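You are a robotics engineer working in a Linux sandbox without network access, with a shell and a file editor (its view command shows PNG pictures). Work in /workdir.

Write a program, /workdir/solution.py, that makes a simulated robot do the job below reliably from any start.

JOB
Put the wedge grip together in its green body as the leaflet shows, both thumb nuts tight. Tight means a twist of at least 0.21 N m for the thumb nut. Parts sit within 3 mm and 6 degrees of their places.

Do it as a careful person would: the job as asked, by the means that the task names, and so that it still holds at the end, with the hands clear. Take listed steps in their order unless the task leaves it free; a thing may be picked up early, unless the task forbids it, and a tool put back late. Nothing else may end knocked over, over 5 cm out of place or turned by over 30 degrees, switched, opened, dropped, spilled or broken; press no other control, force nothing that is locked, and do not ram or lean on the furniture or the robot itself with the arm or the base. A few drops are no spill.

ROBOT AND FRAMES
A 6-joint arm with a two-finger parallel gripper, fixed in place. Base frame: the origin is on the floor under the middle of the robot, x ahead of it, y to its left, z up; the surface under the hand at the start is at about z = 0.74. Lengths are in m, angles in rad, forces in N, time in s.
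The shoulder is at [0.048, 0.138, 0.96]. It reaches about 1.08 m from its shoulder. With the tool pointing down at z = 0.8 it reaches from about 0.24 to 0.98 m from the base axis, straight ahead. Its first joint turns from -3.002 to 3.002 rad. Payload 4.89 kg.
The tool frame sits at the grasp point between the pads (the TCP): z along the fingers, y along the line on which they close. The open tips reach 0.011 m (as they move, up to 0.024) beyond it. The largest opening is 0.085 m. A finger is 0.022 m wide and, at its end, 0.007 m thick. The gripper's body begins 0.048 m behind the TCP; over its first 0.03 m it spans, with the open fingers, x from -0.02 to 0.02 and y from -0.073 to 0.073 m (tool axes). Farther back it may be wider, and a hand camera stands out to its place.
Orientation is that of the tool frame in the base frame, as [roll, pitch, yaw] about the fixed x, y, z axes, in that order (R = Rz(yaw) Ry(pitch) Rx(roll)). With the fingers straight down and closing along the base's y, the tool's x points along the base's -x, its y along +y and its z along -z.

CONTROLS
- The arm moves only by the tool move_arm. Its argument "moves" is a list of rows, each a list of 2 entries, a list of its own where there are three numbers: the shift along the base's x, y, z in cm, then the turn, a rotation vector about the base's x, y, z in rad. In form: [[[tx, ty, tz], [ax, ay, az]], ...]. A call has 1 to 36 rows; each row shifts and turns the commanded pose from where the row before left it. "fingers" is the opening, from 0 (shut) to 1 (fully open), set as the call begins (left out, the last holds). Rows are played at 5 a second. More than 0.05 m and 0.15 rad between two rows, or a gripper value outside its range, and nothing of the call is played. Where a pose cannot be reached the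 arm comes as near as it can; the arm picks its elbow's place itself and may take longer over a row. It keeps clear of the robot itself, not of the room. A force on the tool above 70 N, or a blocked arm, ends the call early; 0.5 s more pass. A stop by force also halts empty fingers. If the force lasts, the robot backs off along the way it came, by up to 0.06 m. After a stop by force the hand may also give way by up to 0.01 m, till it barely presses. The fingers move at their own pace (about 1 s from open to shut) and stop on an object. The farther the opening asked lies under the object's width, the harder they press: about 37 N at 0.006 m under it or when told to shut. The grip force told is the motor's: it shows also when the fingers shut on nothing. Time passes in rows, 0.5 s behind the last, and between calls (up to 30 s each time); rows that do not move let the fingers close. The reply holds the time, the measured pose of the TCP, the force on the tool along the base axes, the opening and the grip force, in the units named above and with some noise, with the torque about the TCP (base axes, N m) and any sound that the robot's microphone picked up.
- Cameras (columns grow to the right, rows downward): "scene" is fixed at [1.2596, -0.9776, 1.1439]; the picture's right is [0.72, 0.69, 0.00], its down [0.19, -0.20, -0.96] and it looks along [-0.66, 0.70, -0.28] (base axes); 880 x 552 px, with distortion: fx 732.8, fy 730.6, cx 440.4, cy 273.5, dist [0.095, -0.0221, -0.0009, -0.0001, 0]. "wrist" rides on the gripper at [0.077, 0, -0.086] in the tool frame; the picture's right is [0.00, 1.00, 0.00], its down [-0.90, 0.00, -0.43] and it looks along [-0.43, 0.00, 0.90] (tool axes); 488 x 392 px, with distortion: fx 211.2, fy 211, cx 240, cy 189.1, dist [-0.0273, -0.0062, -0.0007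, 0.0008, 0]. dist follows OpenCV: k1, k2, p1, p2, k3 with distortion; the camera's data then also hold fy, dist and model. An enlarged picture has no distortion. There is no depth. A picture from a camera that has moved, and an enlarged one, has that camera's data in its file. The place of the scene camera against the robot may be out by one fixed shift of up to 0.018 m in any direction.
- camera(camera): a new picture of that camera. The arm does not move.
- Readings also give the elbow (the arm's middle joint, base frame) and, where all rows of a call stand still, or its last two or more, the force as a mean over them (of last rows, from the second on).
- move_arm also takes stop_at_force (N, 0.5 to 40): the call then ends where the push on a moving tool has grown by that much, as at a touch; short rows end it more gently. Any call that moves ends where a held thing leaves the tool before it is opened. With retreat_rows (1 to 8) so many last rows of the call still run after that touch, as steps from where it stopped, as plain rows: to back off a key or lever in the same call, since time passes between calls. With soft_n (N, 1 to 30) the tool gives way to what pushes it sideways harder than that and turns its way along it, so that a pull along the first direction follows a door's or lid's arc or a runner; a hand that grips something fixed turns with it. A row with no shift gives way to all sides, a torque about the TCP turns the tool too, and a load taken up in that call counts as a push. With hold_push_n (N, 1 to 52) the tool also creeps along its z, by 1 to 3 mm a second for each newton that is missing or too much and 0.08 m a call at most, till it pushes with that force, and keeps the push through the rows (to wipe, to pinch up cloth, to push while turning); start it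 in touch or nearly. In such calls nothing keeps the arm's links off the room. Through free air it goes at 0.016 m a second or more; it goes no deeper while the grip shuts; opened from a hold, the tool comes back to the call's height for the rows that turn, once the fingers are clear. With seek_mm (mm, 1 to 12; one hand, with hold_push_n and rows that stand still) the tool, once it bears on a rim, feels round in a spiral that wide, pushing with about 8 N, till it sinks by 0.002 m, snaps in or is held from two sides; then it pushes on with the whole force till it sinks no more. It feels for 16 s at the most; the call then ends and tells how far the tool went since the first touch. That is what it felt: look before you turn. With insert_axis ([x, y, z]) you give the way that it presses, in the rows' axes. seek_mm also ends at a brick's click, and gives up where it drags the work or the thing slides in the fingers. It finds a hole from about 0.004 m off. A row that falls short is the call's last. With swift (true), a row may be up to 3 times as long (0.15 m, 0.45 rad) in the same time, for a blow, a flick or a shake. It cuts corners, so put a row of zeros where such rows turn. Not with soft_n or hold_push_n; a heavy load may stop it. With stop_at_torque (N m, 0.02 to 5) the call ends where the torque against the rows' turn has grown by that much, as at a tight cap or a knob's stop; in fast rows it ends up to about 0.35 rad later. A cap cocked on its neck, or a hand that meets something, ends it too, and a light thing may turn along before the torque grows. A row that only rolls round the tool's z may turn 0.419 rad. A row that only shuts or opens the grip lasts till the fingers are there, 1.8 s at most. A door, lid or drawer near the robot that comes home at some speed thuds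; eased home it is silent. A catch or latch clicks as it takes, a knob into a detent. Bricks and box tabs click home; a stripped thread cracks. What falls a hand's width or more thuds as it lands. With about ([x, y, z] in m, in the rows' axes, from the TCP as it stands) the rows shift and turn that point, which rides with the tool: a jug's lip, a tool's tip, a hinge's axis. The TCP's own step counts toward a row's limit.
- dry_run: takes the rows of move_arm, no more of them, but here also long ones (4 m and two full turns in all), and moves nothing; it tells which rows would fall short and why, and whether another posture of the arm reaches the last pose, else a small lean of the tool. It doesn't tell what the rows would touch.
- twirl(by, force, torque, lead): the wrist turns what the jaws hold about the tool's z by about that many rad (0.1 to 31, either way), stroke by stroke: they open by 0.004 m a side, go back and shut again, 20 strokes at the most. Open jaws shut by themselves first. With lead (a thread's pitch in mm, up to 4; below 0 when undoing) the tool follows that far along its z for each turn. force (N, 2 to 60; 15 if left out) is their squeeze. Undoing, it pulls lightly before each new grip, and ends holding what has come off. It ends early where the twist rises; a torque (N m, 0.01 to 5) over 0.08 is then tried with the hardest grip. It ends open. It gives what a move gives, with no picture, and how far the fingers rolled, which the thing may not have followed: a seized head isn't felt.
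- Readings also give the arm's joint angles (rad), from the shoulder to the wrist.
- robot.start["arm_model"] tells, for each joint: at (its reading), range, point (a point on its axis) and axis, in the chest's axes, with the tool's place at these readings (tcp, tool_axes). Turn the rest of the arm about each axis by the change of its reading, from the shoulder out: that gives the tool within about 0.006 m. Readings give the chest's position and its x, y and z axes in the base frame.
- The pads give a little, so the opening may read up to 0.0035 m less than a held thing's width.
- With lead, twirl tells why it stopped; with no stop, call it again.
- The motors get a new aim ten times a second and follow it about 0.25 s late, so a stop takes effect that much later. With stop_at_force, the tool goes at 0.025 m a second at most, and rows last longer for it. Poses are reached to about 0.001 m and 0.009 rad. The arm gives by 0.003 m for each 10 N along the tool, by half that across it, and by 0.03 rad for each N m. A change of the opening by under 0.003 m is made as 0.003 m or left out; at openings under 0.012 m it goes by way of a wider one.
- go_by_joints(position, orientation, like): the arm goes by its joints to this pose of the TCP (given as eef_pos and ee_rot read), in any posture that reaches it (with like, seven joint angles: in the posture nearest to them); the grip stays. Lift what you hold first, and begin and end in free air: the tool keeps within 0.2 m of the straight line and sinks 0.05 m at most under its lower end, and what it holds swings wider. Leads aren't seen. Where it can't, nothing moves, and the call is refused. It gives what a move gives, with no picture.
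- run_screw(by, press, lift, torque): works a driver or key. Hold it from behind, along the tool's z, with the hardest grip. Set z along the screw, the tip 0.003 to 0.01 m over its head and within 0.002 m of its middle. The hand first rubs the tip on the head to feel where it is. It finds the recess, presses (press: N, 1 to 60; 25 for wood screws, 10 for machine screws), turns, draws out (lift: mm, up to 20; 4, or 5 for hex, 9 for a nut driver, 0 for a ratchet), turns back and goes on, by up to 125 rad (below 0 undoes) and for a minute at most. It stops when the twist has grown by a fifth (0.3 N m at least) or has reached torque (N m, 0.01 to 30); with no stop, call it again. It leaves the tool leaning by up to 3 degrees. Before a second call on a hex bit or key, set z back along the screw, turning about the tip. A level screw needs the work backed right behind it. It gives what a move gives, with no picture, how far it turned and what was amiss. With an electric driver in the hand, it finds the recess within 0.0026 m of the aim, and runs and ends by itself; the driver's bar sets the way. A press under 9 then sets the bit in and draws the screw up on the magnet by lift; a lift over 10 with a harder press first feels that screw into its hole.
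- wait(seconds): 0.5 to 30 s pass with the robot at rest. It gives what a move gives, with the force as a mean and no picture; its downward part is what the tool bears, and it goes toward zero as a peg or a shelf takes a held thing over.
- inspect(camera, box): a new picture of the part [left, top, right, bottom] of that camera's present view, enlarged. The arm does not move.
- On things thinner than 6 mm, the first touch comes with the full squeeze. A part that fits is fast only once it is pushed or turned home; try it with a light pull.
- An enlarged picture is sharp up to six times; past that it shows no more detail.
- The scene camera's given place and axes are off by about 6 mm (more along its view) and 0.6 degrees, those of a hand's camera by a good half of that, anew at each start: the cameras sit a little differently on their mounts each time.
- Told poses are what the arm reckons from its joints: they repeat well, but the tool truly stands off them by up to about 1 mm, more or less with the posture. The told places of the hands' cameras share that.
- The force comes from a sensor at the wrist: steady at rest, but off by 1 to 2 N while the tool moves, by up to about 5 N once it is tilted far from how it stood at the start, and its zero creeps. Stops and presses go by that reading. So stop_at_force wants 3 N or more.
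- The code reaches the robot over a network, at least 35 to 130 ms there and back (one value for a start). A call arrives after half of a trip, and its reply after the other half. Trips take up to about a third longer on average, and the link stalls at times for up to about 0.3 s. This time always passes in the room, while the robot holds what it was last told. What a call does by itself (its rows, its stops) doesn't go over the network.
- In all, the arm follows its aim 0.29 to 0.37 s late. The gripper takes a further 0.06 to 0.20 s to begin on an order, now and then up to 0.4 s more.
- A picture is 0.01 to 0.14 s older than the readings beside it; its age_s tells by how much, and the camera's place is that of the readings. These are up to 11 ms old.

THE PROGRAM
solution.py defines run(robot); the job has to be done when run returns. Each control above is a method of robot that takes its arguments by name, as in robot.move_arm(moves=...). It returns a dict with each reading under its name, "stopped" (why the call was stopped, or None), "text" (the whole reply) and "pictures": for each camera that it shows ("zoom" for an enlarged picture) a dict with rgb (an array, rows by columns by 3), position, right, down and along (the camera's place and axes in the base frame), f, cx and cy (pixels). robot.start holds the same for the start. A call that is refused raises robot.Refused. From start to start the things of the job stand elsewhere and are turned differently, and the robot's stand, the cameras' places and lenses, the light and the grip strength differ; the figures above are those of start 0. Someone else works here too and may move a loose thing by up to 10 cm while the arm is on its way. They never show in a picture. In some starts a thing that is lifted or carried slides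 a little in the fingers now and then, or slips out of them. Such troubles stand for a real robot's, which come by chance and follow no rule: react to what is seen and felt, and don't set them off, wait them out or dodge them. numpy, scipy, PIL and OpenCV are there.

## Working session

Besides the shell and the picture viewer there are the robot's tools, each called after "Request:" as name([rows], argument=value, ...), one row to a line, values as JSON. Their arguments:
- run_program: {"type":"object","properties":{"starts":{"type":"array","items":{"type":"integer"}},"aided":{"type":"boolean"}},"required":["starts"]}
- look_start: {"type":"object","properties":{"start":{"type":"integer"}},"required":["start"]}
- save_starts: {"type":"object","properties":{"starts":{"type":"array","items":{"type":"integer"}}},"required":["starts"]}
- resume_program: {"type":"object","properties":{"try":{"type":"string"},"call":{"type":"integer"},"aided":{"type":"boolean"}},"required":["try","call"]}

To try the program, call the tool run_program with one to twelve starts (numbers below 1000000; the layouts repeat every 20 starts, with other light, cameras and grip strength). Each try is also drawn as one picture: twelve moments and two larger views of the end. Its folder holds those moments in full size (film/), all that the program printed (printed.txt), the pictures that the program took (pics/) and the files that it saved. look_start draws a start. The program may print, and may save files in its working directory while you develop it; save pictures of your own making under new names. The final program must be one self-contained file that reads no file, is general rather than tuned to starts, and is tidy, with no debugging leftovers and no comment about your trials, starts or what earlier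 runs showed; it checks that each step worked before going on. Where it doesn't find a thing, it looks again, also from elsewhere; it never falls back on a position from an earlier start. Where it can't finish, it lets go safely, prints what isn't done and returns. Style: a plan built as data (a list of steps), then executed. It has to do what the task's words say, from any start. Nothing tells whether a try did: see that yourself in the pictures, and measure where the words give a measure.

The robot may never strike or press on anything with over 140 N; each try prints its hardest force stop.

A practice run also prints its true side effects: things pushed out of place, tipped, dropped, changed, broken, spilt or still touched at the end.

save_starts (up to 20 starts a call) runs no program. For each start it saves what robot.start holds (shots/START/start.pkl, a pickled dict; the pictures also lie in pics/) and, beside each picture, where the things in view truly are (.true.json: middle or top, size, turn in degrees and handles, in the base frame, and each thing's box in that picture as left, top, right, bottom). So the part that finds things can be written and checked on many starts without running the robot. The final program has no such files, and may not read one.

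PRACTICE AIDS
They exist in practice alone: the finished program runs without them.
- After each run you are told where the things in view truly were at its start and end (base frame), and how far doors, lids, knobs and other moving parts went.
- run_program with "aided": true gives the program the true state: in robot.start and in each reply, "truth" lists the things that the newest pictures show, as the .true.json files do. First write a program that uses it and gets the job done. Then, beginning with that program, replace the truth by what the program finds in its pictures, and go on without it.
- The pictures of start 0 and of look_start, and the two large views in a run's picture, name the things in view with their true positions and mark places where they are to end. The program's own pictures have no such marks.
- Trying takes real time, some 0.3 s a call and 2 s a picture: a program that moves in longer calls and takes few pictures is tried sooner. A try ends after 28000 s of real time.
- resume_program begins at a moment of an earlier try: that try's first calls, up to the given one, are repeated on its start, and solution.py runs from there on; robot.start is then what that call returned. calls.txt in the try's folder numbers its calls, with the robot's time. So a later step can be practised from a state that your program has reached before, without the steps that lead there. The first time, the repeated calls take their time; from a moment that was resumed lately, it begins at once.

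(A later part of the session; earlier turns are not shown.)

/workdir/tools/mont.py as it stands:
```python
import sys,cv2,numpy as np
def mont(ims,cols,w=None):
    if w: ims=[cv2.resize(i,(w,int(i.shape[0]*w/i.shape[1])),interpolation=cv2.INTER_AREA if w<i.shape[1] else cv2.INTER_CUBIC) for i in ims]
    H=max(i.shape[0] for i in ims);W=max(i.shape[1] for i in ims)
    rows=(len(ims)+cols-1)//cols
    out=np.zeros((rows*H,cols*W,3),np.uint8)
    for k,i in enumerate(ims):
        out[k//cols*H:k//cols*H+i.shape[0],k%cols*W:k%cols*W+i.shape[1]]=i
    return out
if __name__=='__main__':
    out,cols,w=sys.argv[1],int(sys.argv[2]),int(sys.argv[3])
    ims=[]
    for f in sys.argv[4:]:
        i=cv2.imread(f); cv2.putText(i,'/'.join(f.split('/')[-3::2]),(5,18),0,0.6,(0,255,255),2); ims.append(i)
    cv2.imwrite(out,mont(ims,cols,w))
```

View /workdir/view/a.png

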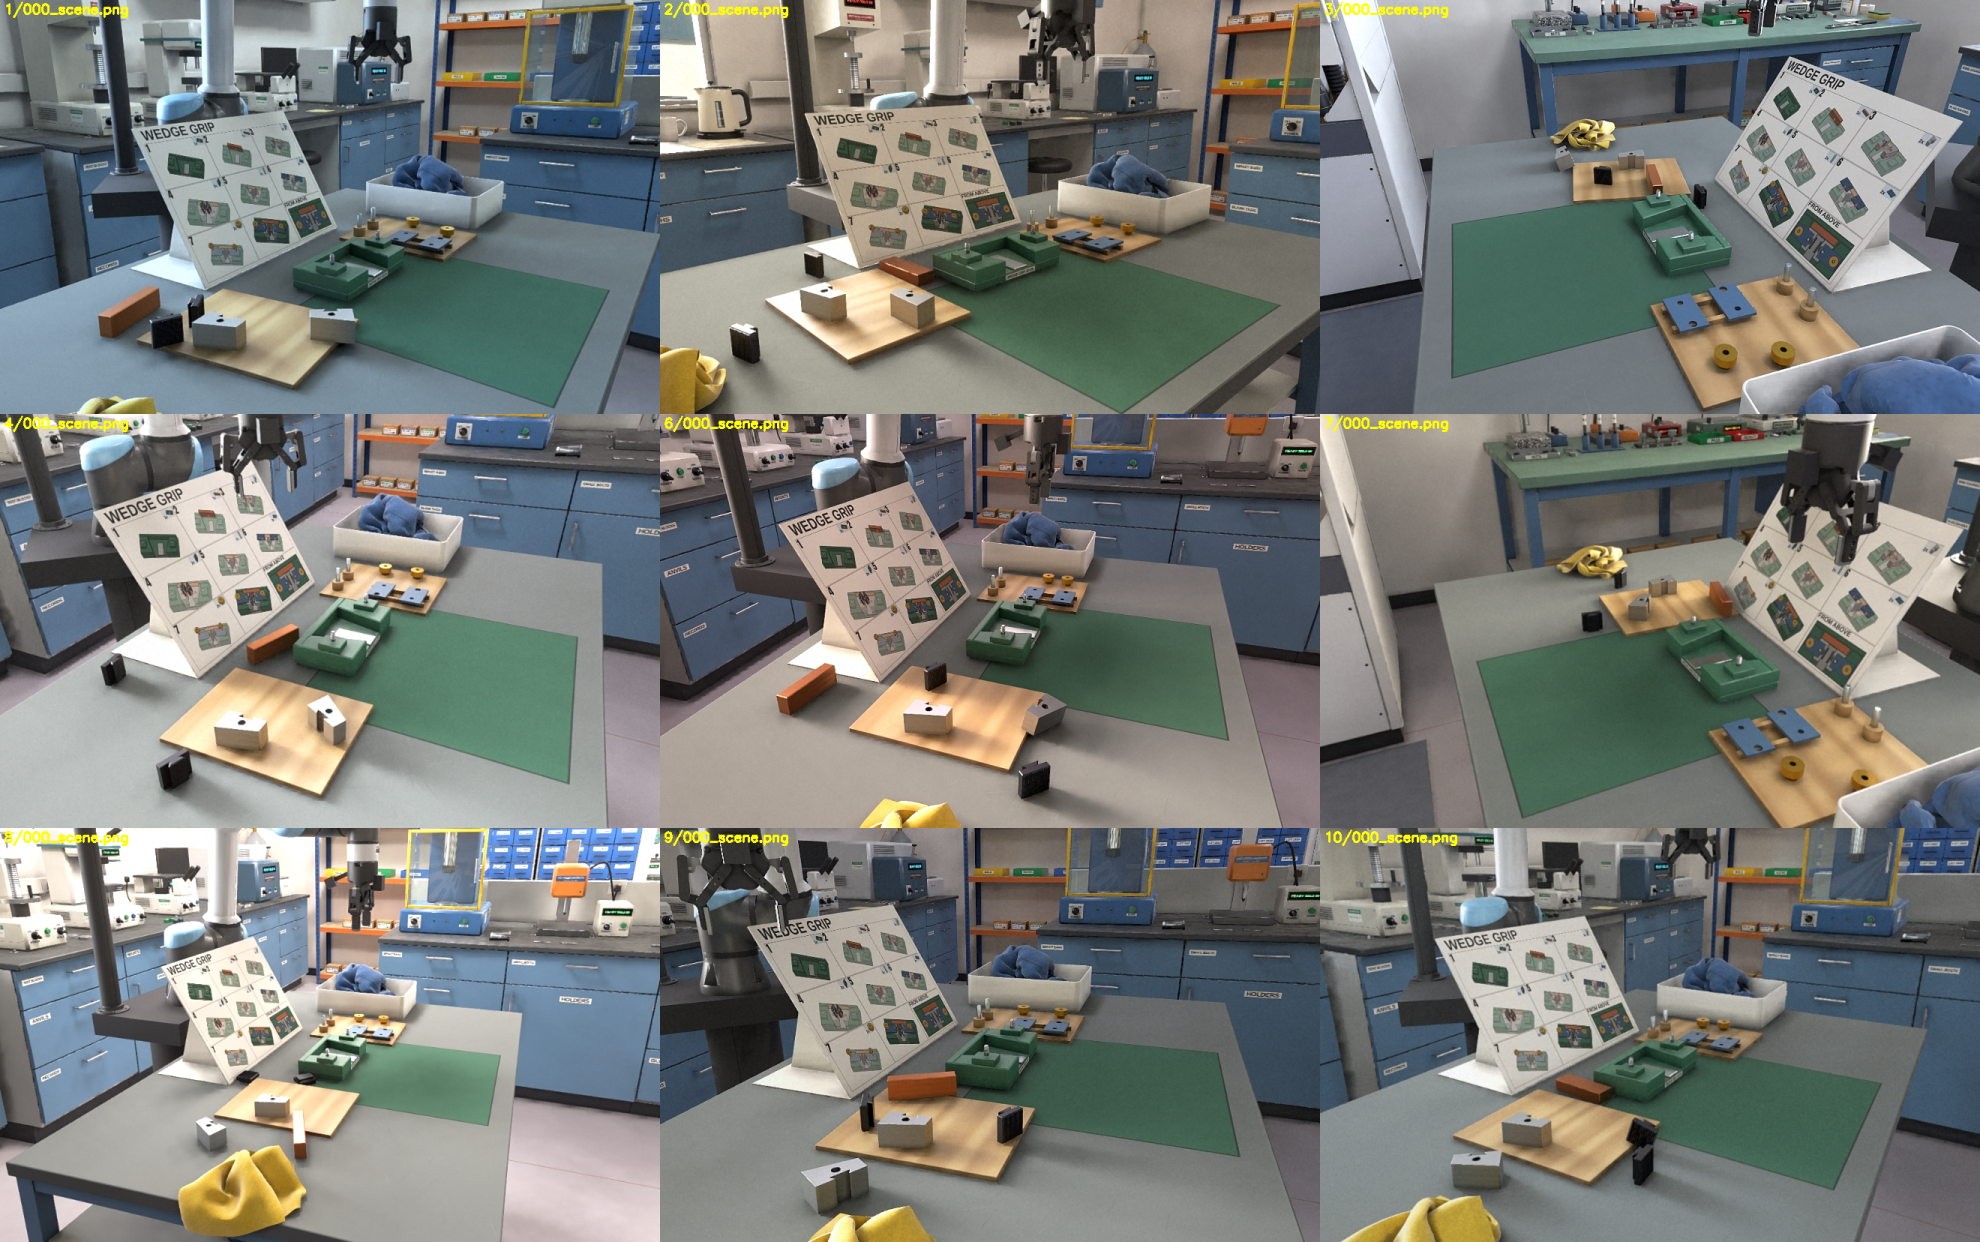

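View /workdir/view/b.png

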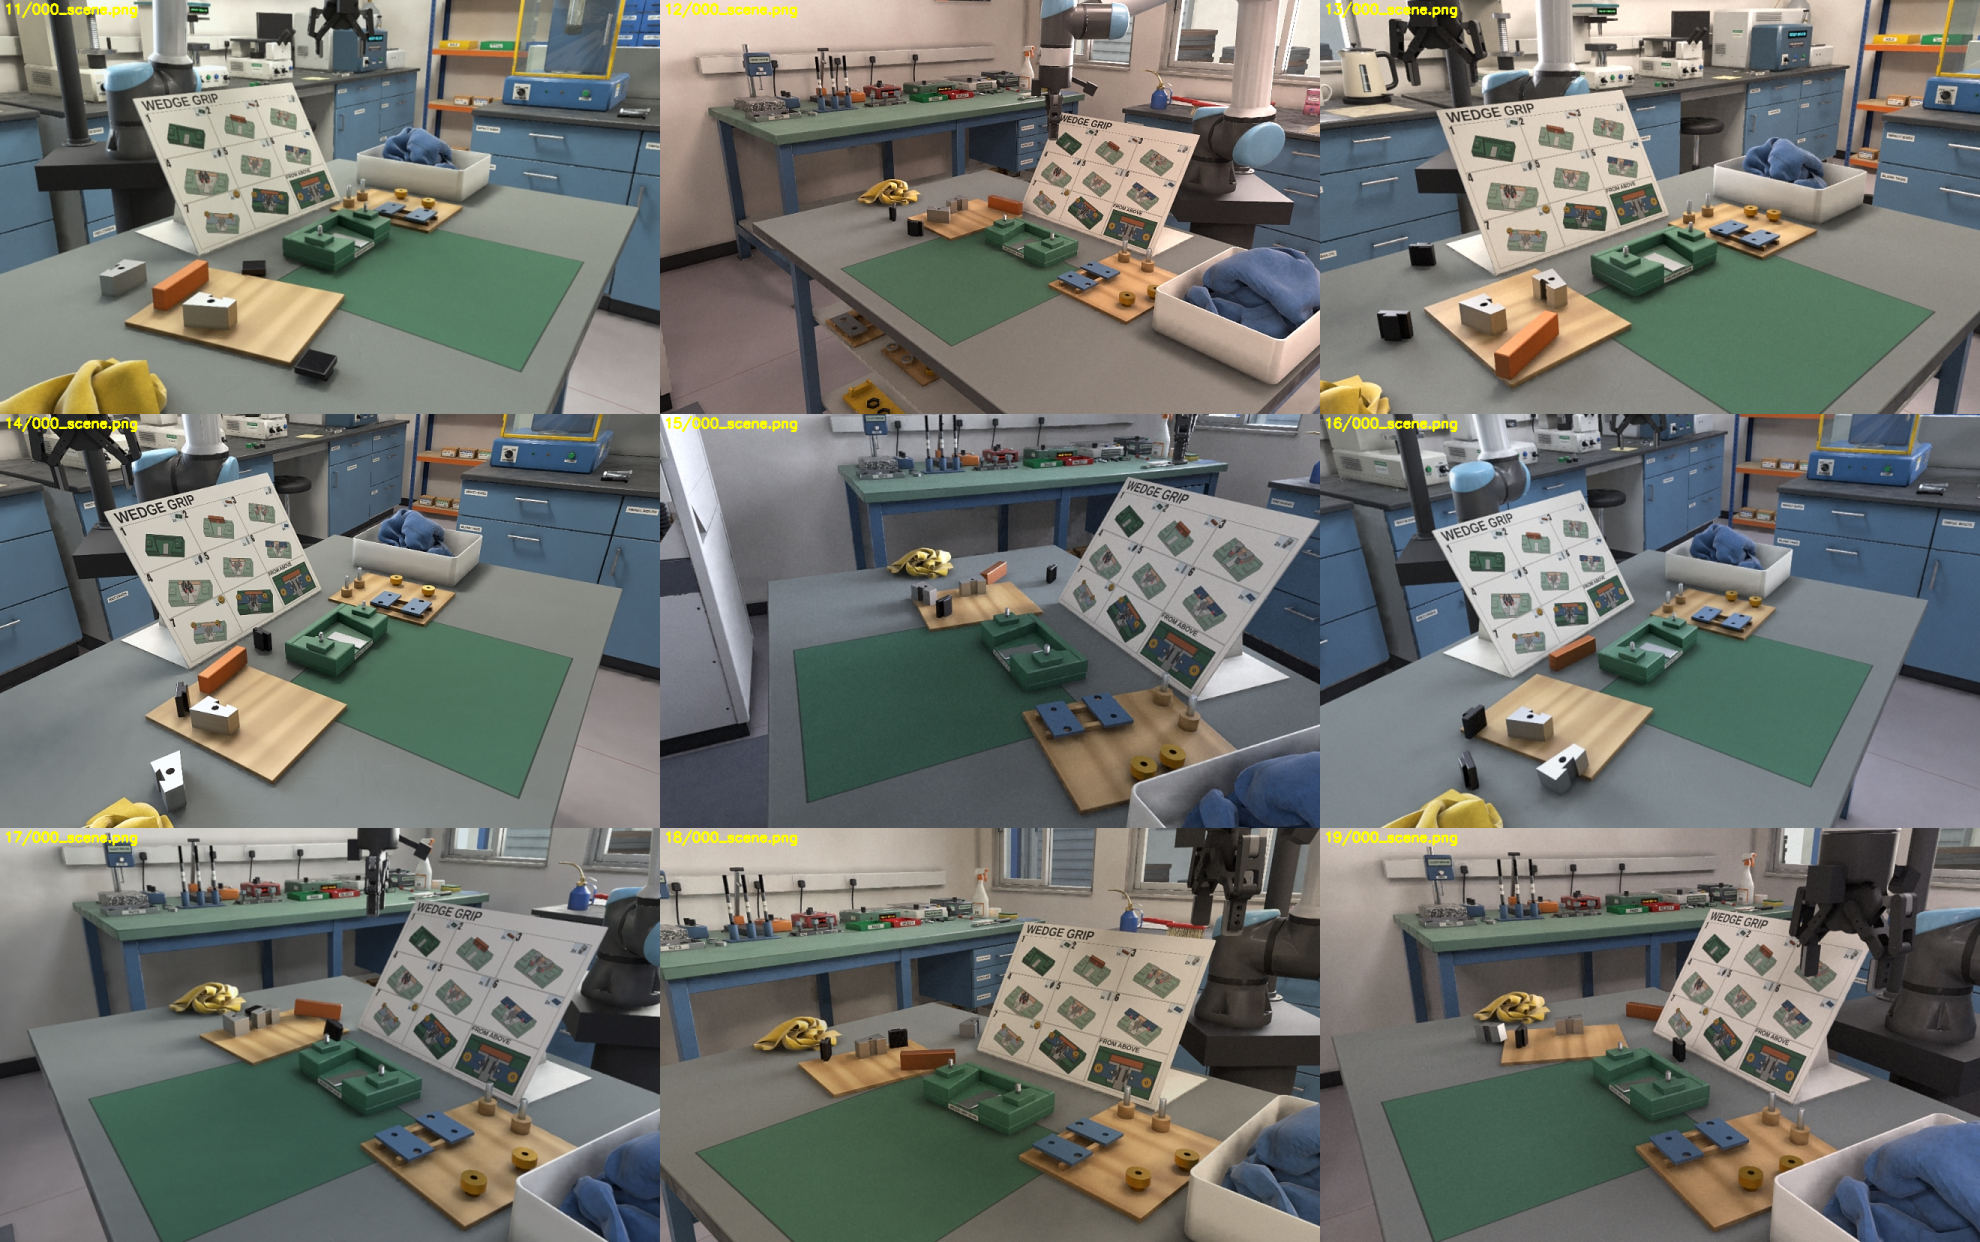

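```bash
cd /workdir; cat > solution.py <<'EOF'
import pickle, time, numpy as np
from scipy.spatial.transform import Rotation as Ro
def down(yaw):
    return Ro.from_euler('xyz',[np.pi,0,yaw]).as_matrix()
class A:
    def __init__(s,robot):
        s.r=robot; s.last=robot.start; s.log=[]
        s.p=np.array(s.last['eef_pos']); s.R=Ro.from_euler('xyz',s.last['ee_rot']).as_matrix()
    def go(s,p,R,**k):
        p=np.array(p,float); d=p-s.p; w=Ro.from_matrix(R@s.R.T).as_rotvec()
        n=int(max(1,np.ceil(np.linalg.norm(d)/0.045),np.ceil(np.linalg.norm(w)/0.14)))
        t=time.time()
        s.last=s.r.move_arm(moves=[[list(d/n*100),list(w/n)]]*n,**k)
        s.p,s.R=p,R
        print('go',p,'->',np.array(s.last['eef_pos'])-p, Ro.from_matrix(Ro.from_euler('xyz',s.last['ee_rot']).as_matrix()@R.T).as_rotvec().round(4), list(s.last['pictures']),round(time.time()-t,2), s.last['time'])
    def zoom(s,P,half,tag):
        t=time.time()
        c=s.r.camera(camera='wrist'); pic=c['pictures']['wrist']
        v=np.array(P)-pic['position']; z=v@pic['along']
        u=pic['cx']+pic['f']*(v@pic['right'])/z; w=pic['cy']+pic['f']*(v@pic['down'])/z
        h=half*pic['f']/z
        box=[int(u-h*1.245),int(w-h),int(u+h*1.245),int(w+h)]
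        box=[max(0,box[0]),max(0,box[1]),min(488,box[2]),min(392,box[3])]
        r=s.r.inspect(camera='wrist',box=box)
        wt=s.r.wait(seconds=0.5)
        s.log.append(dict(tag=tag,full=pic,zoom=r['pictures']['zoom'],box=box,pos=wt['eef_pos'],rot=wt['ee_rot']))
        print(tag,box,r['text'],r['pictures']['zoom']['rgb'].shape,round(time.time()-t,2))
def run(robot):
    a=A(robot)
    a.go([0.62,0.0,1.05],down(np.pi))
    print(a.last['text'])
    print({k:v for k,v in a.last.items() if k not in('pictures','truth')})
    B=np.array([0.599,-0.25,0.78])
    for yaw in (np.pi,np.pi/2,0.0):
        R=down(yaw)
        a.go(B+[0,0,0.12]-R@[0.077,0,0],R)
        a.zoom(B,0.09,'body')
    print(a.last['text'])
    R=down(np.pi/2)
    for P,h in (([0.588,-0.563,0.78],0.04),([0.765,-0.528,0.779],0.03),([0.538,-0.658,0.774],0.06)):
        a.go(np.array(P)+[0,0,0.06]-R@[0.077,0,0],R)
        a.zoom(P,h,'part')
    a.go([0.6,-0.3,0.95],R)
    R=down(np.pi)
    for P,h in (([0.49,-0.193,0.774],0.04),([0.635,-0.045,0.763],0.06),([0.628,0.07,0.769],0.05),([0.5,-0.025,0.79],0.05)):
        a.go(np.array(P)+[0,0,0.08]-R@[0.077,0,0],R)
        a.zoom(P,h,'part')
    pickle.dump(a.log,open('log.pkl','wb'))
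EOF
```

```text
(no output)
```

Request:
run_program(starts=[0])

```text
start 0: the program ran to its end; ended at 44 s after 42 calls; force stops 0; side effects: none; picture: runs/003_start0/film.png
truly, at the start (base frame, m): pusher block middle [0.538, -0.658, 0.757], turned 17.0 degrees; jaw carrier middle [0.588, -0.563, 0.765], turned -89.0 degrees; toothed jaw middle [0.765, -0.528, 0.759], turned 28.0 degrees; jaw carrier middle [0.49, -0.193, 0.757], turned -106.0 degrees; toothed jaw middle [0.411, -0.489, 0.759], turned 159.0 degrees; guide pin middle [0.5, -0.055, 0.773], turned 90.0 degrees; keeper plate middle [0.672, -0.045, 0.76], turned -90.0 degrees; guide pin middle [0.5, 0.005, 0.773], turned 90.0 degrees; keeper plate middle [0.598, -0.045, 0.76], turned 90.0 degrees; thumb nut middle [0.66, 0.065, 0.758], turned 90.0 degrees; thumb nut middle [0.596, 0.082, 0.758], turned 50.0 degrees; blue t-shirt middle [0.539, 0.233, 0.79], its own corners (two of the hem, then the upper outer ends) [[0.497, 0.137, 0.746], [0.515, 0.168, 0.745], [0.579, 0.137, 0.774], [0.565, 0.138, 0.748]], the middle of its top edge [0.56, 0.289, 0.825], 12% lying open; laundry tub middle [0.545, 0.238, 0.78], turned 90.0 degrees; pin board middle [0.59, 0.005, 0.754], turned 90.0 degrees
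truly, at the end (base frame, m): pusher block middle [0.538, -0.658, 0.757], turned 17.0 degrees; jaw carrier middle [0.588, -0.563, 0.765], turned -89.0 degrees; toothed jaw middle [0.765, -0.528, 0.759], turned 28.0 degrees; jaw carrier middle [0.49, -0.193, 0.757], turned -106.0 degrees; toothed jaw middle [0.411, -0.489, 0.759], turned 159.0 degrees; guide pin middle [0.5, -0.055, 0.773], turned 90.0 degrees; keeper plate middle [0.672, -0.045, 0.76], turned -90.0 degrees; guide pin middle [0.5, 0.005, 0.773], turned 90.0 degrees; keeper plate middle [0.598, -0.045, 0.76], turned 90.0 degrees; thumb nut middle [0.66, 0.065, 0.758], turned 90.0 degrees; thumb nut middle [0.596, 0.082, 0.758], turned 50.0 degrees; pin board middle [0.59, 0.005, 0.754], turned 90.0 degrees; wedge grip leaflet middle [0.347, -0.208, 0.873], turned 91.0 degrees; grip body middle [0.599, -0.25, 0.774], turned 90.0 degrees; blue t-shirt middle [0.539, 0.233, 0.79], its own corners (two of the hem, then the upper outer ends) [[0.497, 0.137, 0.746], [0.515, 0.168, 0.745], [0.579, 0.137, 0.774], [0.565, 0.138, 0.748]], the middle of its top edge [0.56, 0.289, 0.825], 12% lying open; laundry tub middle [0.545, 0.238, 0.78], turned 90.0 degrees
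ut the tool's z of": [3.142, -2.793], 'chest position': [-0.0002, -0.0, 0.96], 'chest axes': [[1.0, -0.0001, 0.0], [0.0001, 1.0, 0.0], [0.0, 0.0, 1.0]]}
go [ 0.676 -0.25   0.9  ] -> [ 1.e-04 -2.e-04 -1.e-04] [ 0.0036  0.002  -0.0006] [] 0.56 3.9
body [112, 0, 366, 190] 1.84 times; it has an f, cx and cy of its own (392, 488, 3) 1.11
go [ 0.599 -0.327  0.9  ] -> [-3.e-04  6.e-04  1.e-04] [-0.002   0.0036 -0.0038] [] 0.93 8.4
body [113, 0, 367, 191] 1.84 times; it has an f, cx and cy of its own (392, 488, 3) 0.95
go [ 0.522 -0.25   0.9  ] -> [0.0003 0.0002 0.0006] [-0.0016  0.     -0.002 ] [] 0.73 12.9
body [113, 0, 367, 190] 1.84 times; it has an f, cx and cy of its own (392, 488, 3) 1.27
time: 12.9
eef_pos: [0.5223, -0.2498, 0.9006]
ee_rot: [3.14, 0.0, -0.002]
ft_force: [-0.4, 0.4, 0.3]
wrist_torque: [-0.06, -0.05, 0.0]
gripper_width: 0.0853
grip_force: 0.1
joint angles: [-0.752, 0.218, 0.0, 1.988, 2.208, 1.573, 2.389]
elbow: [0.1321, -0.0582, 1.3751]
joints allow a turn about the tool's z of: [0.524, -5.411]
chest position: [-0.0002, -0.0, 0.96]
chest axes: [[1.0, 0.0, 0.0], [0.0, 1.0, 0.0], [0.0, 0.0, 1.0]]
go [ 0.588 -0.64   0.84 ] -> [-0.0006  0.0002 -0.0002] [0.002  0.0016 0.0002] [] 0.87 17.5
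part [160, 24, 319, 152] 2.96 times; it has an f, cx and cy of its own (392, 488, 3) 1.03
go [ 0.765 -0.605  0.839] -> [-0.0784 -0.0162  0.006 ] [-0.002  -0.0016  0.0002] [] 0.76 20.4
part [306, 10, 426, 107] 3.62 times; it has an f, cx and cy of its own (392, 488, 3) 1.13
go [ 0.538 -0.735  0.834] -> [-0.0773 -0.0158  0.0055] [ 0.     -0.0016  0.0002] [] 0.83 24.6
part [243, 0, 485, 157] 1.78 times; it has an f, cx and cy of its own (392, 488, 3) 1.24
go [ 0.6  -0.3   0.95] -> [-0.0785 -0.0176  0.0047] [ 0.     -0.0016  0.0002] [] 0.83 29.8
go [ 0.567 -0.193  0.854] -> [-0.079  -0.0178  0.0053] [ 0.0006  0.002  -0.0036] [] 1.04 32.9
part [203, 140, 315, 230] 4.33 times; it has an f, cx and cy of its own (392, 488, 3) 0.95
go [ 0.712 -0.045  0.843] -> [-0.0786 -0.0172  0.0052] [-0.0006  0.003   0.0016] [] 0.44 36.0
part [175, 118, 342, 253] 2.87 times; it has an f, cx and cy of its own (392, 488, 3) 1.17
go [0.705 0.07  0.849] -> [-0.0785 -0.0175  0.0047] [-0.0016 -0.      0.0016] [] 0.36 38.7
part [189, 129, 329, 241] 3.47 times; it has an f, cx and cy of its own (392, 488, 3) 0.91
go [ 0.577 -0.025  0.87 ] -> [-0.0787 -0.0178  0.0054] [0.0016 0.     0.0016] [] 0.62 42.5
part [189, 130, 328, 242] 3.47 times; it has an f, cx and cy of its own (392, 488, 3) 1.11
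```

```bash
cd /workdir; head -20 runs/003_start0/printed.txt; cat runs/003_start0/calls.txt | head -30; ls runs/003_start0 runs/003_start0/pics
```

```text
go [0.62 0.   1.05] -> [-0.0003 -0.0001  0.0005] [ 0.0036  0.002  -0.0006] [] 0.53 1.8
time: 1.8
eef_pos: [0.6197, -0.0001, 1.0505]
ee_rot: [3.138, -0.002, 3.141]
ft_force: [0.3, 1.2, -0.1]
wrist_torque: [-0.19, 0.04, 0.0]
gripper_width: 0.0853
grip_force: 0.1
joint angles: [-0.243, 0.147, 0.0, 1.651, 1.794, 1.569, -0.243]
elbow: [0.122, -0.0079, 1.3801]
joints allow a turn about the tool's z of: [3.142, -2.793]
chest position: [-0.0002, -0.0, 0.96]
chest axes: [[1.0, -0.0001, 0.0], [0.0001, 1.0, 0.0], [0.0, 0.0, 1.0]]
{'stopped': None, 'text': "time: 1.8\neef_pos: [0.6197, -0.0001, 1.0505]\nee_rot: [3.138, -0.002, 3.141]\nft_force: [0.3, 1.2, -0.1]\nwrist_torque: [-0.19, 0.04, 0.0]\ngripper_width: 0.0853\ngrip_force: 0.1\njoint angles: [-0.243, 0.147, 0.0, 1.651, 1.794, 1.569, -0.243]\nelbow: [0.122, -0.0079, 1.3801]\njoints allow a turn about the tool's z of: [3.142, -2.793]\nchest position: [-0.0002, -0.0, 0.96]\nchest axes: [[1.0, -0.0001, 0.0], [0.0001, 1.0, 0.0], [0.0, 0.0, 1.0]]", 'time': 1.8, 'eef_pos': [0.6197, -0.0001, 1.0505], 'ee_rot': [3.138, -0.002, 3.141], 'ft_force': [0.3, 1.2, -0.1], 'wrist_torque': [-0.19, 0.04, 0.0], 'gripper_width': 0.0853, 'grip_force': 0.1, 'joint angles': [-0.243, 0.147, 0.0, 1.651, 1.794, 1.569, -0.243], 'elbow': [0.122, -0.0079, 1.3801], "joints allow a turn about the tool's z of": [3.142, -2.793], 'chest position': [-0.0002, -0.0, 0.96], 'chest axes': [[1.0, -0.0001, 0.0], [0.0001, 1.0, 0.0], [0.0, 0.0, 1.0]]}
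go [ 0.676 -0.25   0.9  ] -> [ 1.e-04 -2.e-04 -1.e-04] [ 0.0036  0.002  -0.0006] [] 0.56 3.9
body [112, 0, 366, 190] 1.84 times; it has an f, cx and cy of its own (392, 488, 3) 1.11
go [ 0.599 -0.327  0.9  ] -> [-3.e-04  6.e-04  1.e-04] [-0.002   0.0036 -0.0038] [] 0.93 8.4
body [113, 0, 367, 191] 1.84 times; it has an f, cx and cy of its own (392, 488, 3) 0.95
go [ 0.522 -0.25   0.9  ] -> [0.0003 0.0002 0.0006] [-0.0016  0.     -0.002 ] [] 0.73 12.9
body [113, 0, 367, 190] 1.84 times; it has an f, cx and cy of its own (392, 488, 3) 1.27
1 1.8 s move_arm
2 3.9 s move_arm
3 4.0 s camera
4 4.2 s inspect
5 5.3 s wait
6 8.4 s move_arm
7 8.5 s camera
8 8.6 s inspect
9 9.8 s wait
10 12.9 s move_arm
11 13.0 s camera
12 13.1 s inspect
13 14.2 s wait
14 17.5 s move_arm
15 17.6 s camera
16 17.7 s inspect
17 18.8 s wait
18 20.4 s move_arm
19 20.5 s camera
20 20.6 s inspect
21 21.7 s wait
22 24.6 s move_arm
23 24.7 s camera
24 24.8 s inspect
25 25.9 s wait
26 29.8 s move_arm
27 32.9 s move_arm
28 33.0 s camera
29 33.1 s inspect
30 34.2 s wait
runs/003_start0:
calls.txt
film
film.png
log.pkl
pics
printed.txt
solution.py

runs/003_start0/pics:
000_scene.json
000_scene.png
000_wrist.json
000_wrist.png
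003_wrist.json
003_wrist.png
004_zoom.json
004_zoom.png
008_wrist.json
008_wrist.png
009_zoom.json
009_zoom.png
013_wrist.json
013_wrist.png
014_zoom.json
014_zoom.png
017_wrist.json
017_wrist.png
018_zoom.json
018_zoom.png
022_wrist.json
022_wrist.png
023_zoom.json
023_zoom.png
027_wrist.json
027_wrist.png
028_zoom.json
028_zoom.png
033_wrist.json
033_wrist.png
034_zoom.json
034_zoom.png
038_wrist.json
038_wrist.png
039_zoom.json
039_zoom.png
042_wrist.json
042_wrist.png
043_zoom.json
043_zoom.png
047_wrist.json
047_wrist.png
048_zoom.json
048_zoom.png
```

```bash
cd /workdir; python3 tools/mont.py view/a.png 3 650 runs/003_start0/pics/{003_wrist,004_zoom,009_zoom,014_zoom,018_zoom,023_zoom,028_zoom,034_zoom,039_zoom}.png
```

```text
(no output)
```

View /workdir/view/a.png

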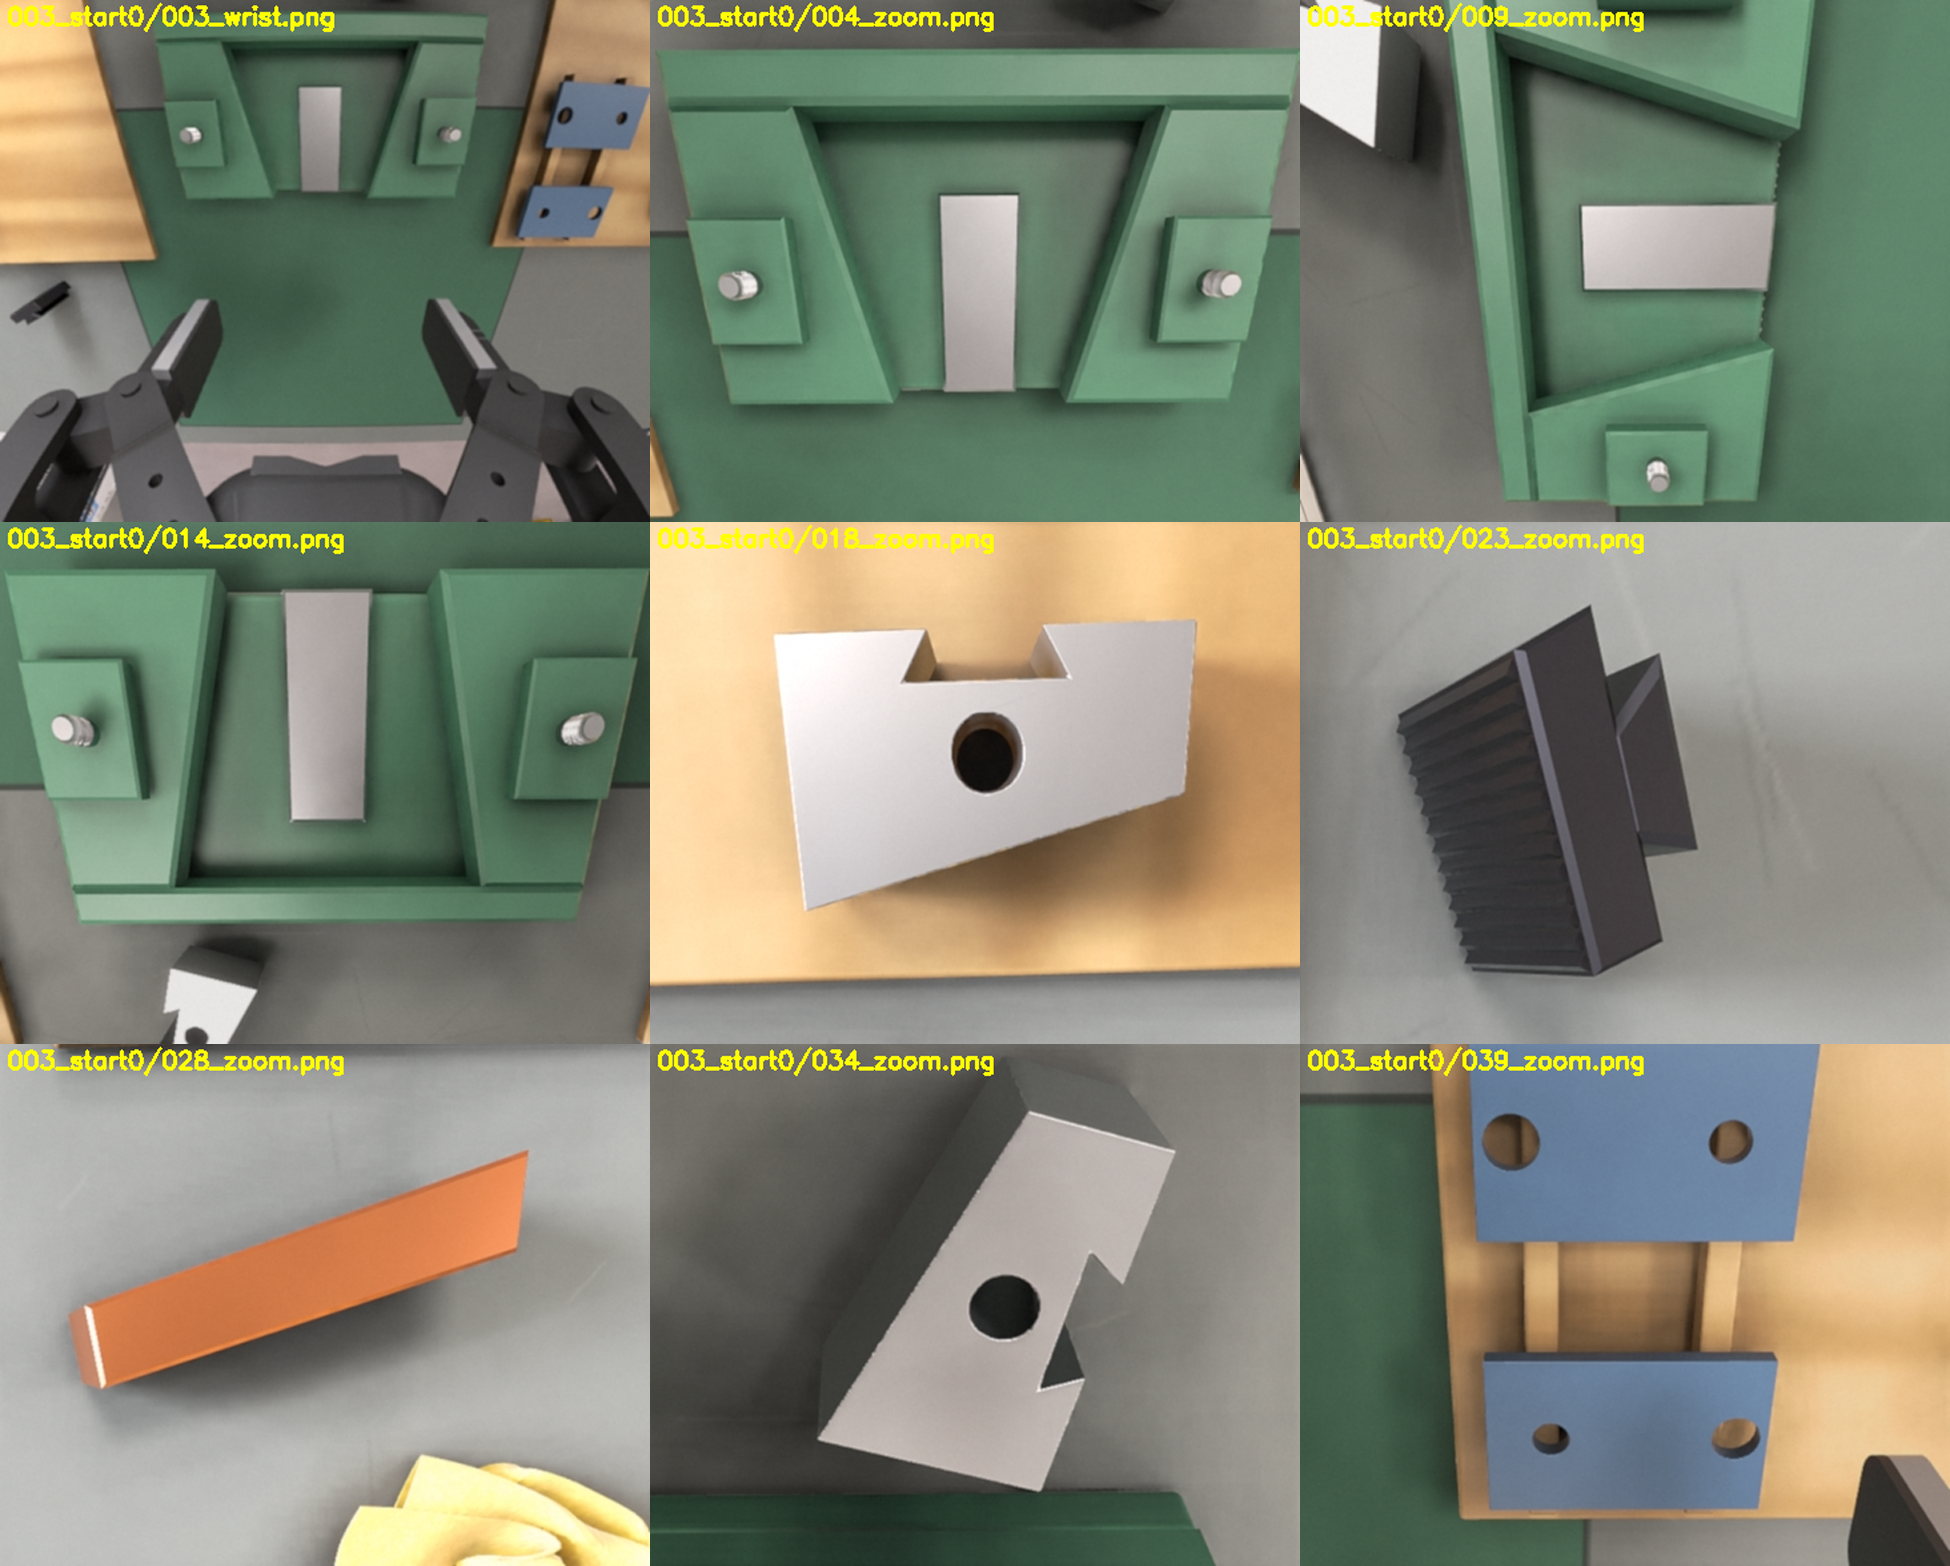

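```bash
cd /workdir; cat > tools/explore_lib.py <<'EOF'
import pickle, time, numpy as np
from scipy.spatial.transform import Rotation as Ro
CAMP=np.array([0.077,0,-0.086]); CAMA=np.array([-0.4315,0,0.9022])
def down(yaw):
    return Ro.from_euler('xyz',[np.pi,0,yaw]).as_matrix()
def rv(v): return Ro.from_rotvec(v).as_matrix()
class A:
    def __init__(s,robot):
        s.r=robot; s.last=robot.start; s.log=[]
        s.p=np.array(s.last['eef_pos']); s.R=Ro.from_euler('xyz',s.last['ee_rot']).as_matrix()
    def go(s,p,R,**k):
        p=np.array(p,float); d=p-s.p; w=Ro.from_matrix(R@s.R.T).as_rotvec()
        n=int(max(1,np.ceil(np.linalg.norm(d)/0.045),np.ceil(np.linalg.norm(w)/0.14)))
        s.last=s.r.move_arm(moves=[[list(d/n*100),list(w/n)]]*n,**k)
        s.p,s.R=p,R
        e=np.array(s.last['eef_pos'])-p
        if np.linalg.norm(e)>0.004:
            print('SHORT',p,e,s.last['stopped']); s.p=np.array(s.last['eef_pos']); s.R=Ro.from_euler('xyz',s.last['ee_rot']).as_matrix()
    def view(s,P,dist,yaw,lean):
        """camera at dist from P, ray leaning by lean (rad) from vertical, camera on the tool's +x side"""
        R=down(yaw); 
        d=R@np.array([-np.sin(lean),0,np.cos(lean)])
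        s.go(np.array(P)-d*dist-R@CAMP,R)
    def zoom(s,items,tag):
        wt=s.r.wait(seconds=0.5)
        c=s.r.camera(camera='wrist'); pic=c['pictures']['wrist']
        s.log.append(dict(tag=tag+'_full',pic=pic,pos=wt['eef_pos'],rot=wt['ee_rot'],q=wt['joint angles']))
        for P,half in items:
            v=np.array(P)-pic['position']; z=v@pic['along']
            u=pic['cx']+pic['f']*(v@pic['right'])/z; w=pic['cy']+pic['f']*(v@pic['down'])/z
            h=max(33,half*pic['f']/z)
            box=[int(u-h*1.245),int(w-h),int(u+h*1.245),int(w+h)]
            box=[max(0,box[0]),max(0,box[1]),min(488,box[2]),min(392,box[3])]
            r=s.r.inspect(camera='wrist',box=box)
            s.log.append(dict(tag=tag,pic=r['pictures']['zoom'],box=box,pos=wt['eef_pos'],rot=wt['ee_rot'],q=wt['joint angles']))
EOF
cat tools/explore_lib.py > solution.py; cat >> solution.py <<'EOF'
def run(robot):
    a=A(robot)
    a.go([0.62,0.0,1.05],down(np.pi))
    B=np.array([0.599,-0.25,0.785])
    for yaw,lean in ((np.pi,0.1),(np.pi*0.75,0.5),(np.pi/2,0.2),(np.pi/2,0.6),(np.pi/4,0.5),(0.0,0.2),(0.0,0.65)):
        a.view(B,0.21,yaw,lean)
        a.zoom([(B,0.09),(B+[0,0.06,0],0.05),(B+[0,-0.06,0],0.05),(B,0.05)],'body')
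    # leaflet
    R=rv([0,0.5,0])@down(0.0)
    a.go([0.60,-0.15,0.93],R)
    a.go([0.52,-0.07,0.85],R)
    a.zoom([([0.41,-0.065,0.785],0.055),([0.41,-0.065,0.785],0.035),([0.41,-0.035,0.785],0.03),([0.41,-0.095,0.785],0.03)],'leaflet')
    a.go([0.54,-0.2,0.87],R)
    a.zoom([([0.41,-0.2,0.785],0.055),([0.37,-0.2,0.86],0.055)],'leaflet')
    a.go([0.60,-0.25,0.95],down(0.0))
    a.go([0.60,-0.25,0.95],down(np.pi/2))
    a.go([0.60,-0.25,0.95],down(np.pi))
    for yaw,lean in ((-np.pi*0.75,0.5),(-np.pi/2,0.2),(-np.pi/2,0.6)):
        a.view(B,0.21,yaw,lean)
        a.zoom([(B,0.09),(B+[0,0.06,0],0.05),(B+[0,-0.06,0],0.05),(B,0.05)],'body')
    for tag,P,h in (('carrier',[0.588,-0.563,0.77],0.042),('jaw',[0.765,-0.528,0.765],0.03),('pusher',[0.538,-0.658,0.76],0.06),('plate',[0.598,-0.045,0.76],0.04),('nut',[0.66,0.065,0.76],0.02),('pin',[0.5,0.005,0.78],0.03)):
        a.go(a.p+[0,0,0.05],a.R)
        for yaw,lean in ((-np.pi/2,0.0),(-np.pi/2,0.6),(np.pi,0.0),(np.pi,0.6),(np.pi*0.6,0.6),(np.pi,0.3)):
            a.view(P,0.19,yaw,lean)
            a.zoom([(P,h)],tag)
    pickle.dump(a.log,open('log.pkl','wb'))
EOF
```

```text
(no output)
```

Request:
run_program(starts=[0])

```text
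start 0: the program ran to its end; ended at 191 s after 237 calls; force stops 0; side effects: none; picture: runs/004_start0/film.png
truly, at the start (base frame, m): pusher block middle [0.538, -0.658, 0.757], turned 17.0 degrees; jaw carrier middle [0.588, -0.563, 0.765], turned -89.0 degrees; toothed jaw middle [0.765, -0.528, 0.759], turned 28.0 degrees; jaw carrier middle [0.49, -0.193, 0.757], turned -106.0 degrees; toothed jaw middle [0.411, -0.489, 0.759], turned 159.0 degrees; guide pin middle [0.5, -0.055, 0.773], turned 90.0 degrees; keeper plate middle [0.672, -0.045, 0.76], turned -90.0 degrees; guide pin middle [0.5, 0.005, 0.773], turned 90.0 degrees; keeper plate middle [0.598, -0.045, 0.76], turned 90.0 degrees; thumb nut middle [0.66, 0.065, 0.758], turned 90.0 degrees; thumb nut middle [0.596, 0.082, 0.758], turned 50.0 degrees; blue t-shirt middle [0.539, 0.233, 0.79], its own corners (two of the hem, then the upper outer ends) [[0.497, 0.137, 0.746], [0.515, 0.168, 0.745], [0.579, 0.137, 0.774], [0.565, 0.138, 0.748]], the middle of its top edge [0.56, 0.289, 0.825], 12% lying open; laundry tub middle [0.545, 0.238, 0.78], turned 90.0 degrees; pin board middle [0.59, 0.005, 0.754], turned 90.0 degrees
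truly, at the end (base frame, m): pusher block middle [0.61, -0.645, 0.757], turned 17.0 degrees; jaw carrier middle [0.588, -0.563, 0.765], turned -89.0 degrees; toothed jaw middle [0.765, -0.528, 0.759], turned 28.0 degrees; jaw carrier middle [0.49, -0.193, 0.757], turned -106.0 degrees; toothed jaw middle [0.411, -0.489, 0.759], turned 159.0 degrees; guide pin middle [0.5, -0.055, 0.773], turned 90.0 degrees; keeper plate middle [0.672, -0.045, 0.76], turned -90.0 degrees; guide pin middle [0.5, 0.005, 0.773], turned 90.0 degrees; keeper plate middle [0.598, -0.045, 0.76], turned 90.0 degrees; thumb nut middle [0.66, 0.065, 0.758], turned 90.0 degrees; thumb nut middle [0.596, 0.082, 0.758], turned 50.0 degrees; pin board middle [0.59, 0.005, 0.754], turned 90.0 degrees; blue t-shirt middle [0.539, 0.233, 0.79], its own corners (two of the hem, then the upper outer ends) [[0.497, 0.137, 0.746], [0.515, 0.168, 0.745], [0.579, 0.137, 0.774], [0.565, 0.138, 0.748]], the middle of its top edge [0.56, 0.289, 0.825], 12% lying open; laundry tub middle [0.545, 0.238, 0.78], turned 90.0 degrees; wedge grip leaflet middle [0.347, -0.214, 0.873], turned 91.0 degrees; grip body middle [0.599, -0.25, 0.774], turned 90.0 degrees
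SHORT [ 0.765      -0.55828207  0.83581377] [-1.00000000e-04  4.45820699e-02  1.99862332e-02] stopped in row 3: the arm was blocked (upper arm on something outside); the commanded pose is now the measured one
SHORT [ 0.842 -0.528  0.869] [-0.0701  0.0126 -0.008 ] stopped in row 3: the arm was blocked (upper arm on something outside); the commanded pose is now the measured one
SHORT [ 0.78585116 -0.528       0.86051393] [-0.01215116  0.0127     -0.00551393] stopped in row 7: the arm was blocked (upper arm on something outside); the commanded pose is now the measured one
```

```bash
cd /workdir; cat > tools/showlog.py <<'EOF'
import sys,pickle,cv2,numpy as np
sys.path.insert(0,'tools')
from mont import mont
L=pickle.load(open(sys.argv[1],'rb'))
if len(sys.argv)==2:
    print([(i,l['tag']) for i,l in enumerate(L) if 'full' not in l['tag']])
else:
    ims=[]
    for i in sys.argv[4:]:
        im=cv2.cvtColor(L[int(i)]['pic']['rgb'],cv2.COLOR_RGB2BGR).copy(); cv2.putText(im,i,(5,18),0,0.6,(0,255,255),2); ims.append(im)
    cv2.imwrite('view/a.png',mont(ims,int(sys.argv[2]),int(sys.argv[3])))
EOF
python3 tools/showlog.py runs/004_start0/log.pkl; python3 tools/showlog.py runs/004_start0/log.pkl 3 600 35 36 37 38 39 41
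```

```text
[(1, 'body'), (2, 'body'), (3, 'body'), (4, 'body'), (6, 'body'), (7, 'body'), (8, 'body'), (9, 'body'), (11, 'body'), (12, 'body'), (13, 'body'), (14, 'body'), (16, 'body'), (17, 'body'), (18, 'body'), (19, 'body'), (21, 'body'), (22, 'body'), (23, 'body'), (24, 'body'), (26, 'body'), (27, 'body'), (28, 'body'), (29, 'body'), (31, 'body'), (32, 'body'), (33, 'body'), (34, 'body'), (36, 'leaflet'), (37, 'leaflet'), (38, 'leaflet'), (39, 'leaflet'), (41, 'leaflet'), (42, 'leaflet'), (44, 'body'), (45, 'body'), (46, 'body'), (47, 'body'), (49, 'body'), (50, 'body'), (51, 'body'), (52, 'body'), (54, 'body'), (55, 'body'), (56, 'body'), (57, 'body'), (59, 'carrier'), (61, 'carrier'), (63, 'carrier'), (65, 'carrier'), (67, 'carrier'), (69, 'carrier'), (71, 'jaw'), (73, 'jaw'), (75, 'jaw'), (77, 'jaw'), (79, 'jaw'), (81, 'jaw'), (83, 'pusher'), (85, 'pusher'), (87, 'pusher'), (89, 'pusher'), (91, 'pusher'), (93, 'pusher'), (95, 'plate'), (97, 'plate'), (99, 'plate'), (101, 'plate'), (103, 'plate'), (105, 'plate'), (107, 'nut'), (109, 'nut'), (111, 'nut'), (113, 'nut'), (115, 'nut'), (117, 'nut'), (119, 'pin'), (121, 'pin'), (123, 'pin'), (125, 'pin'), (127, 'pin'), (129, 'pin')]
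```

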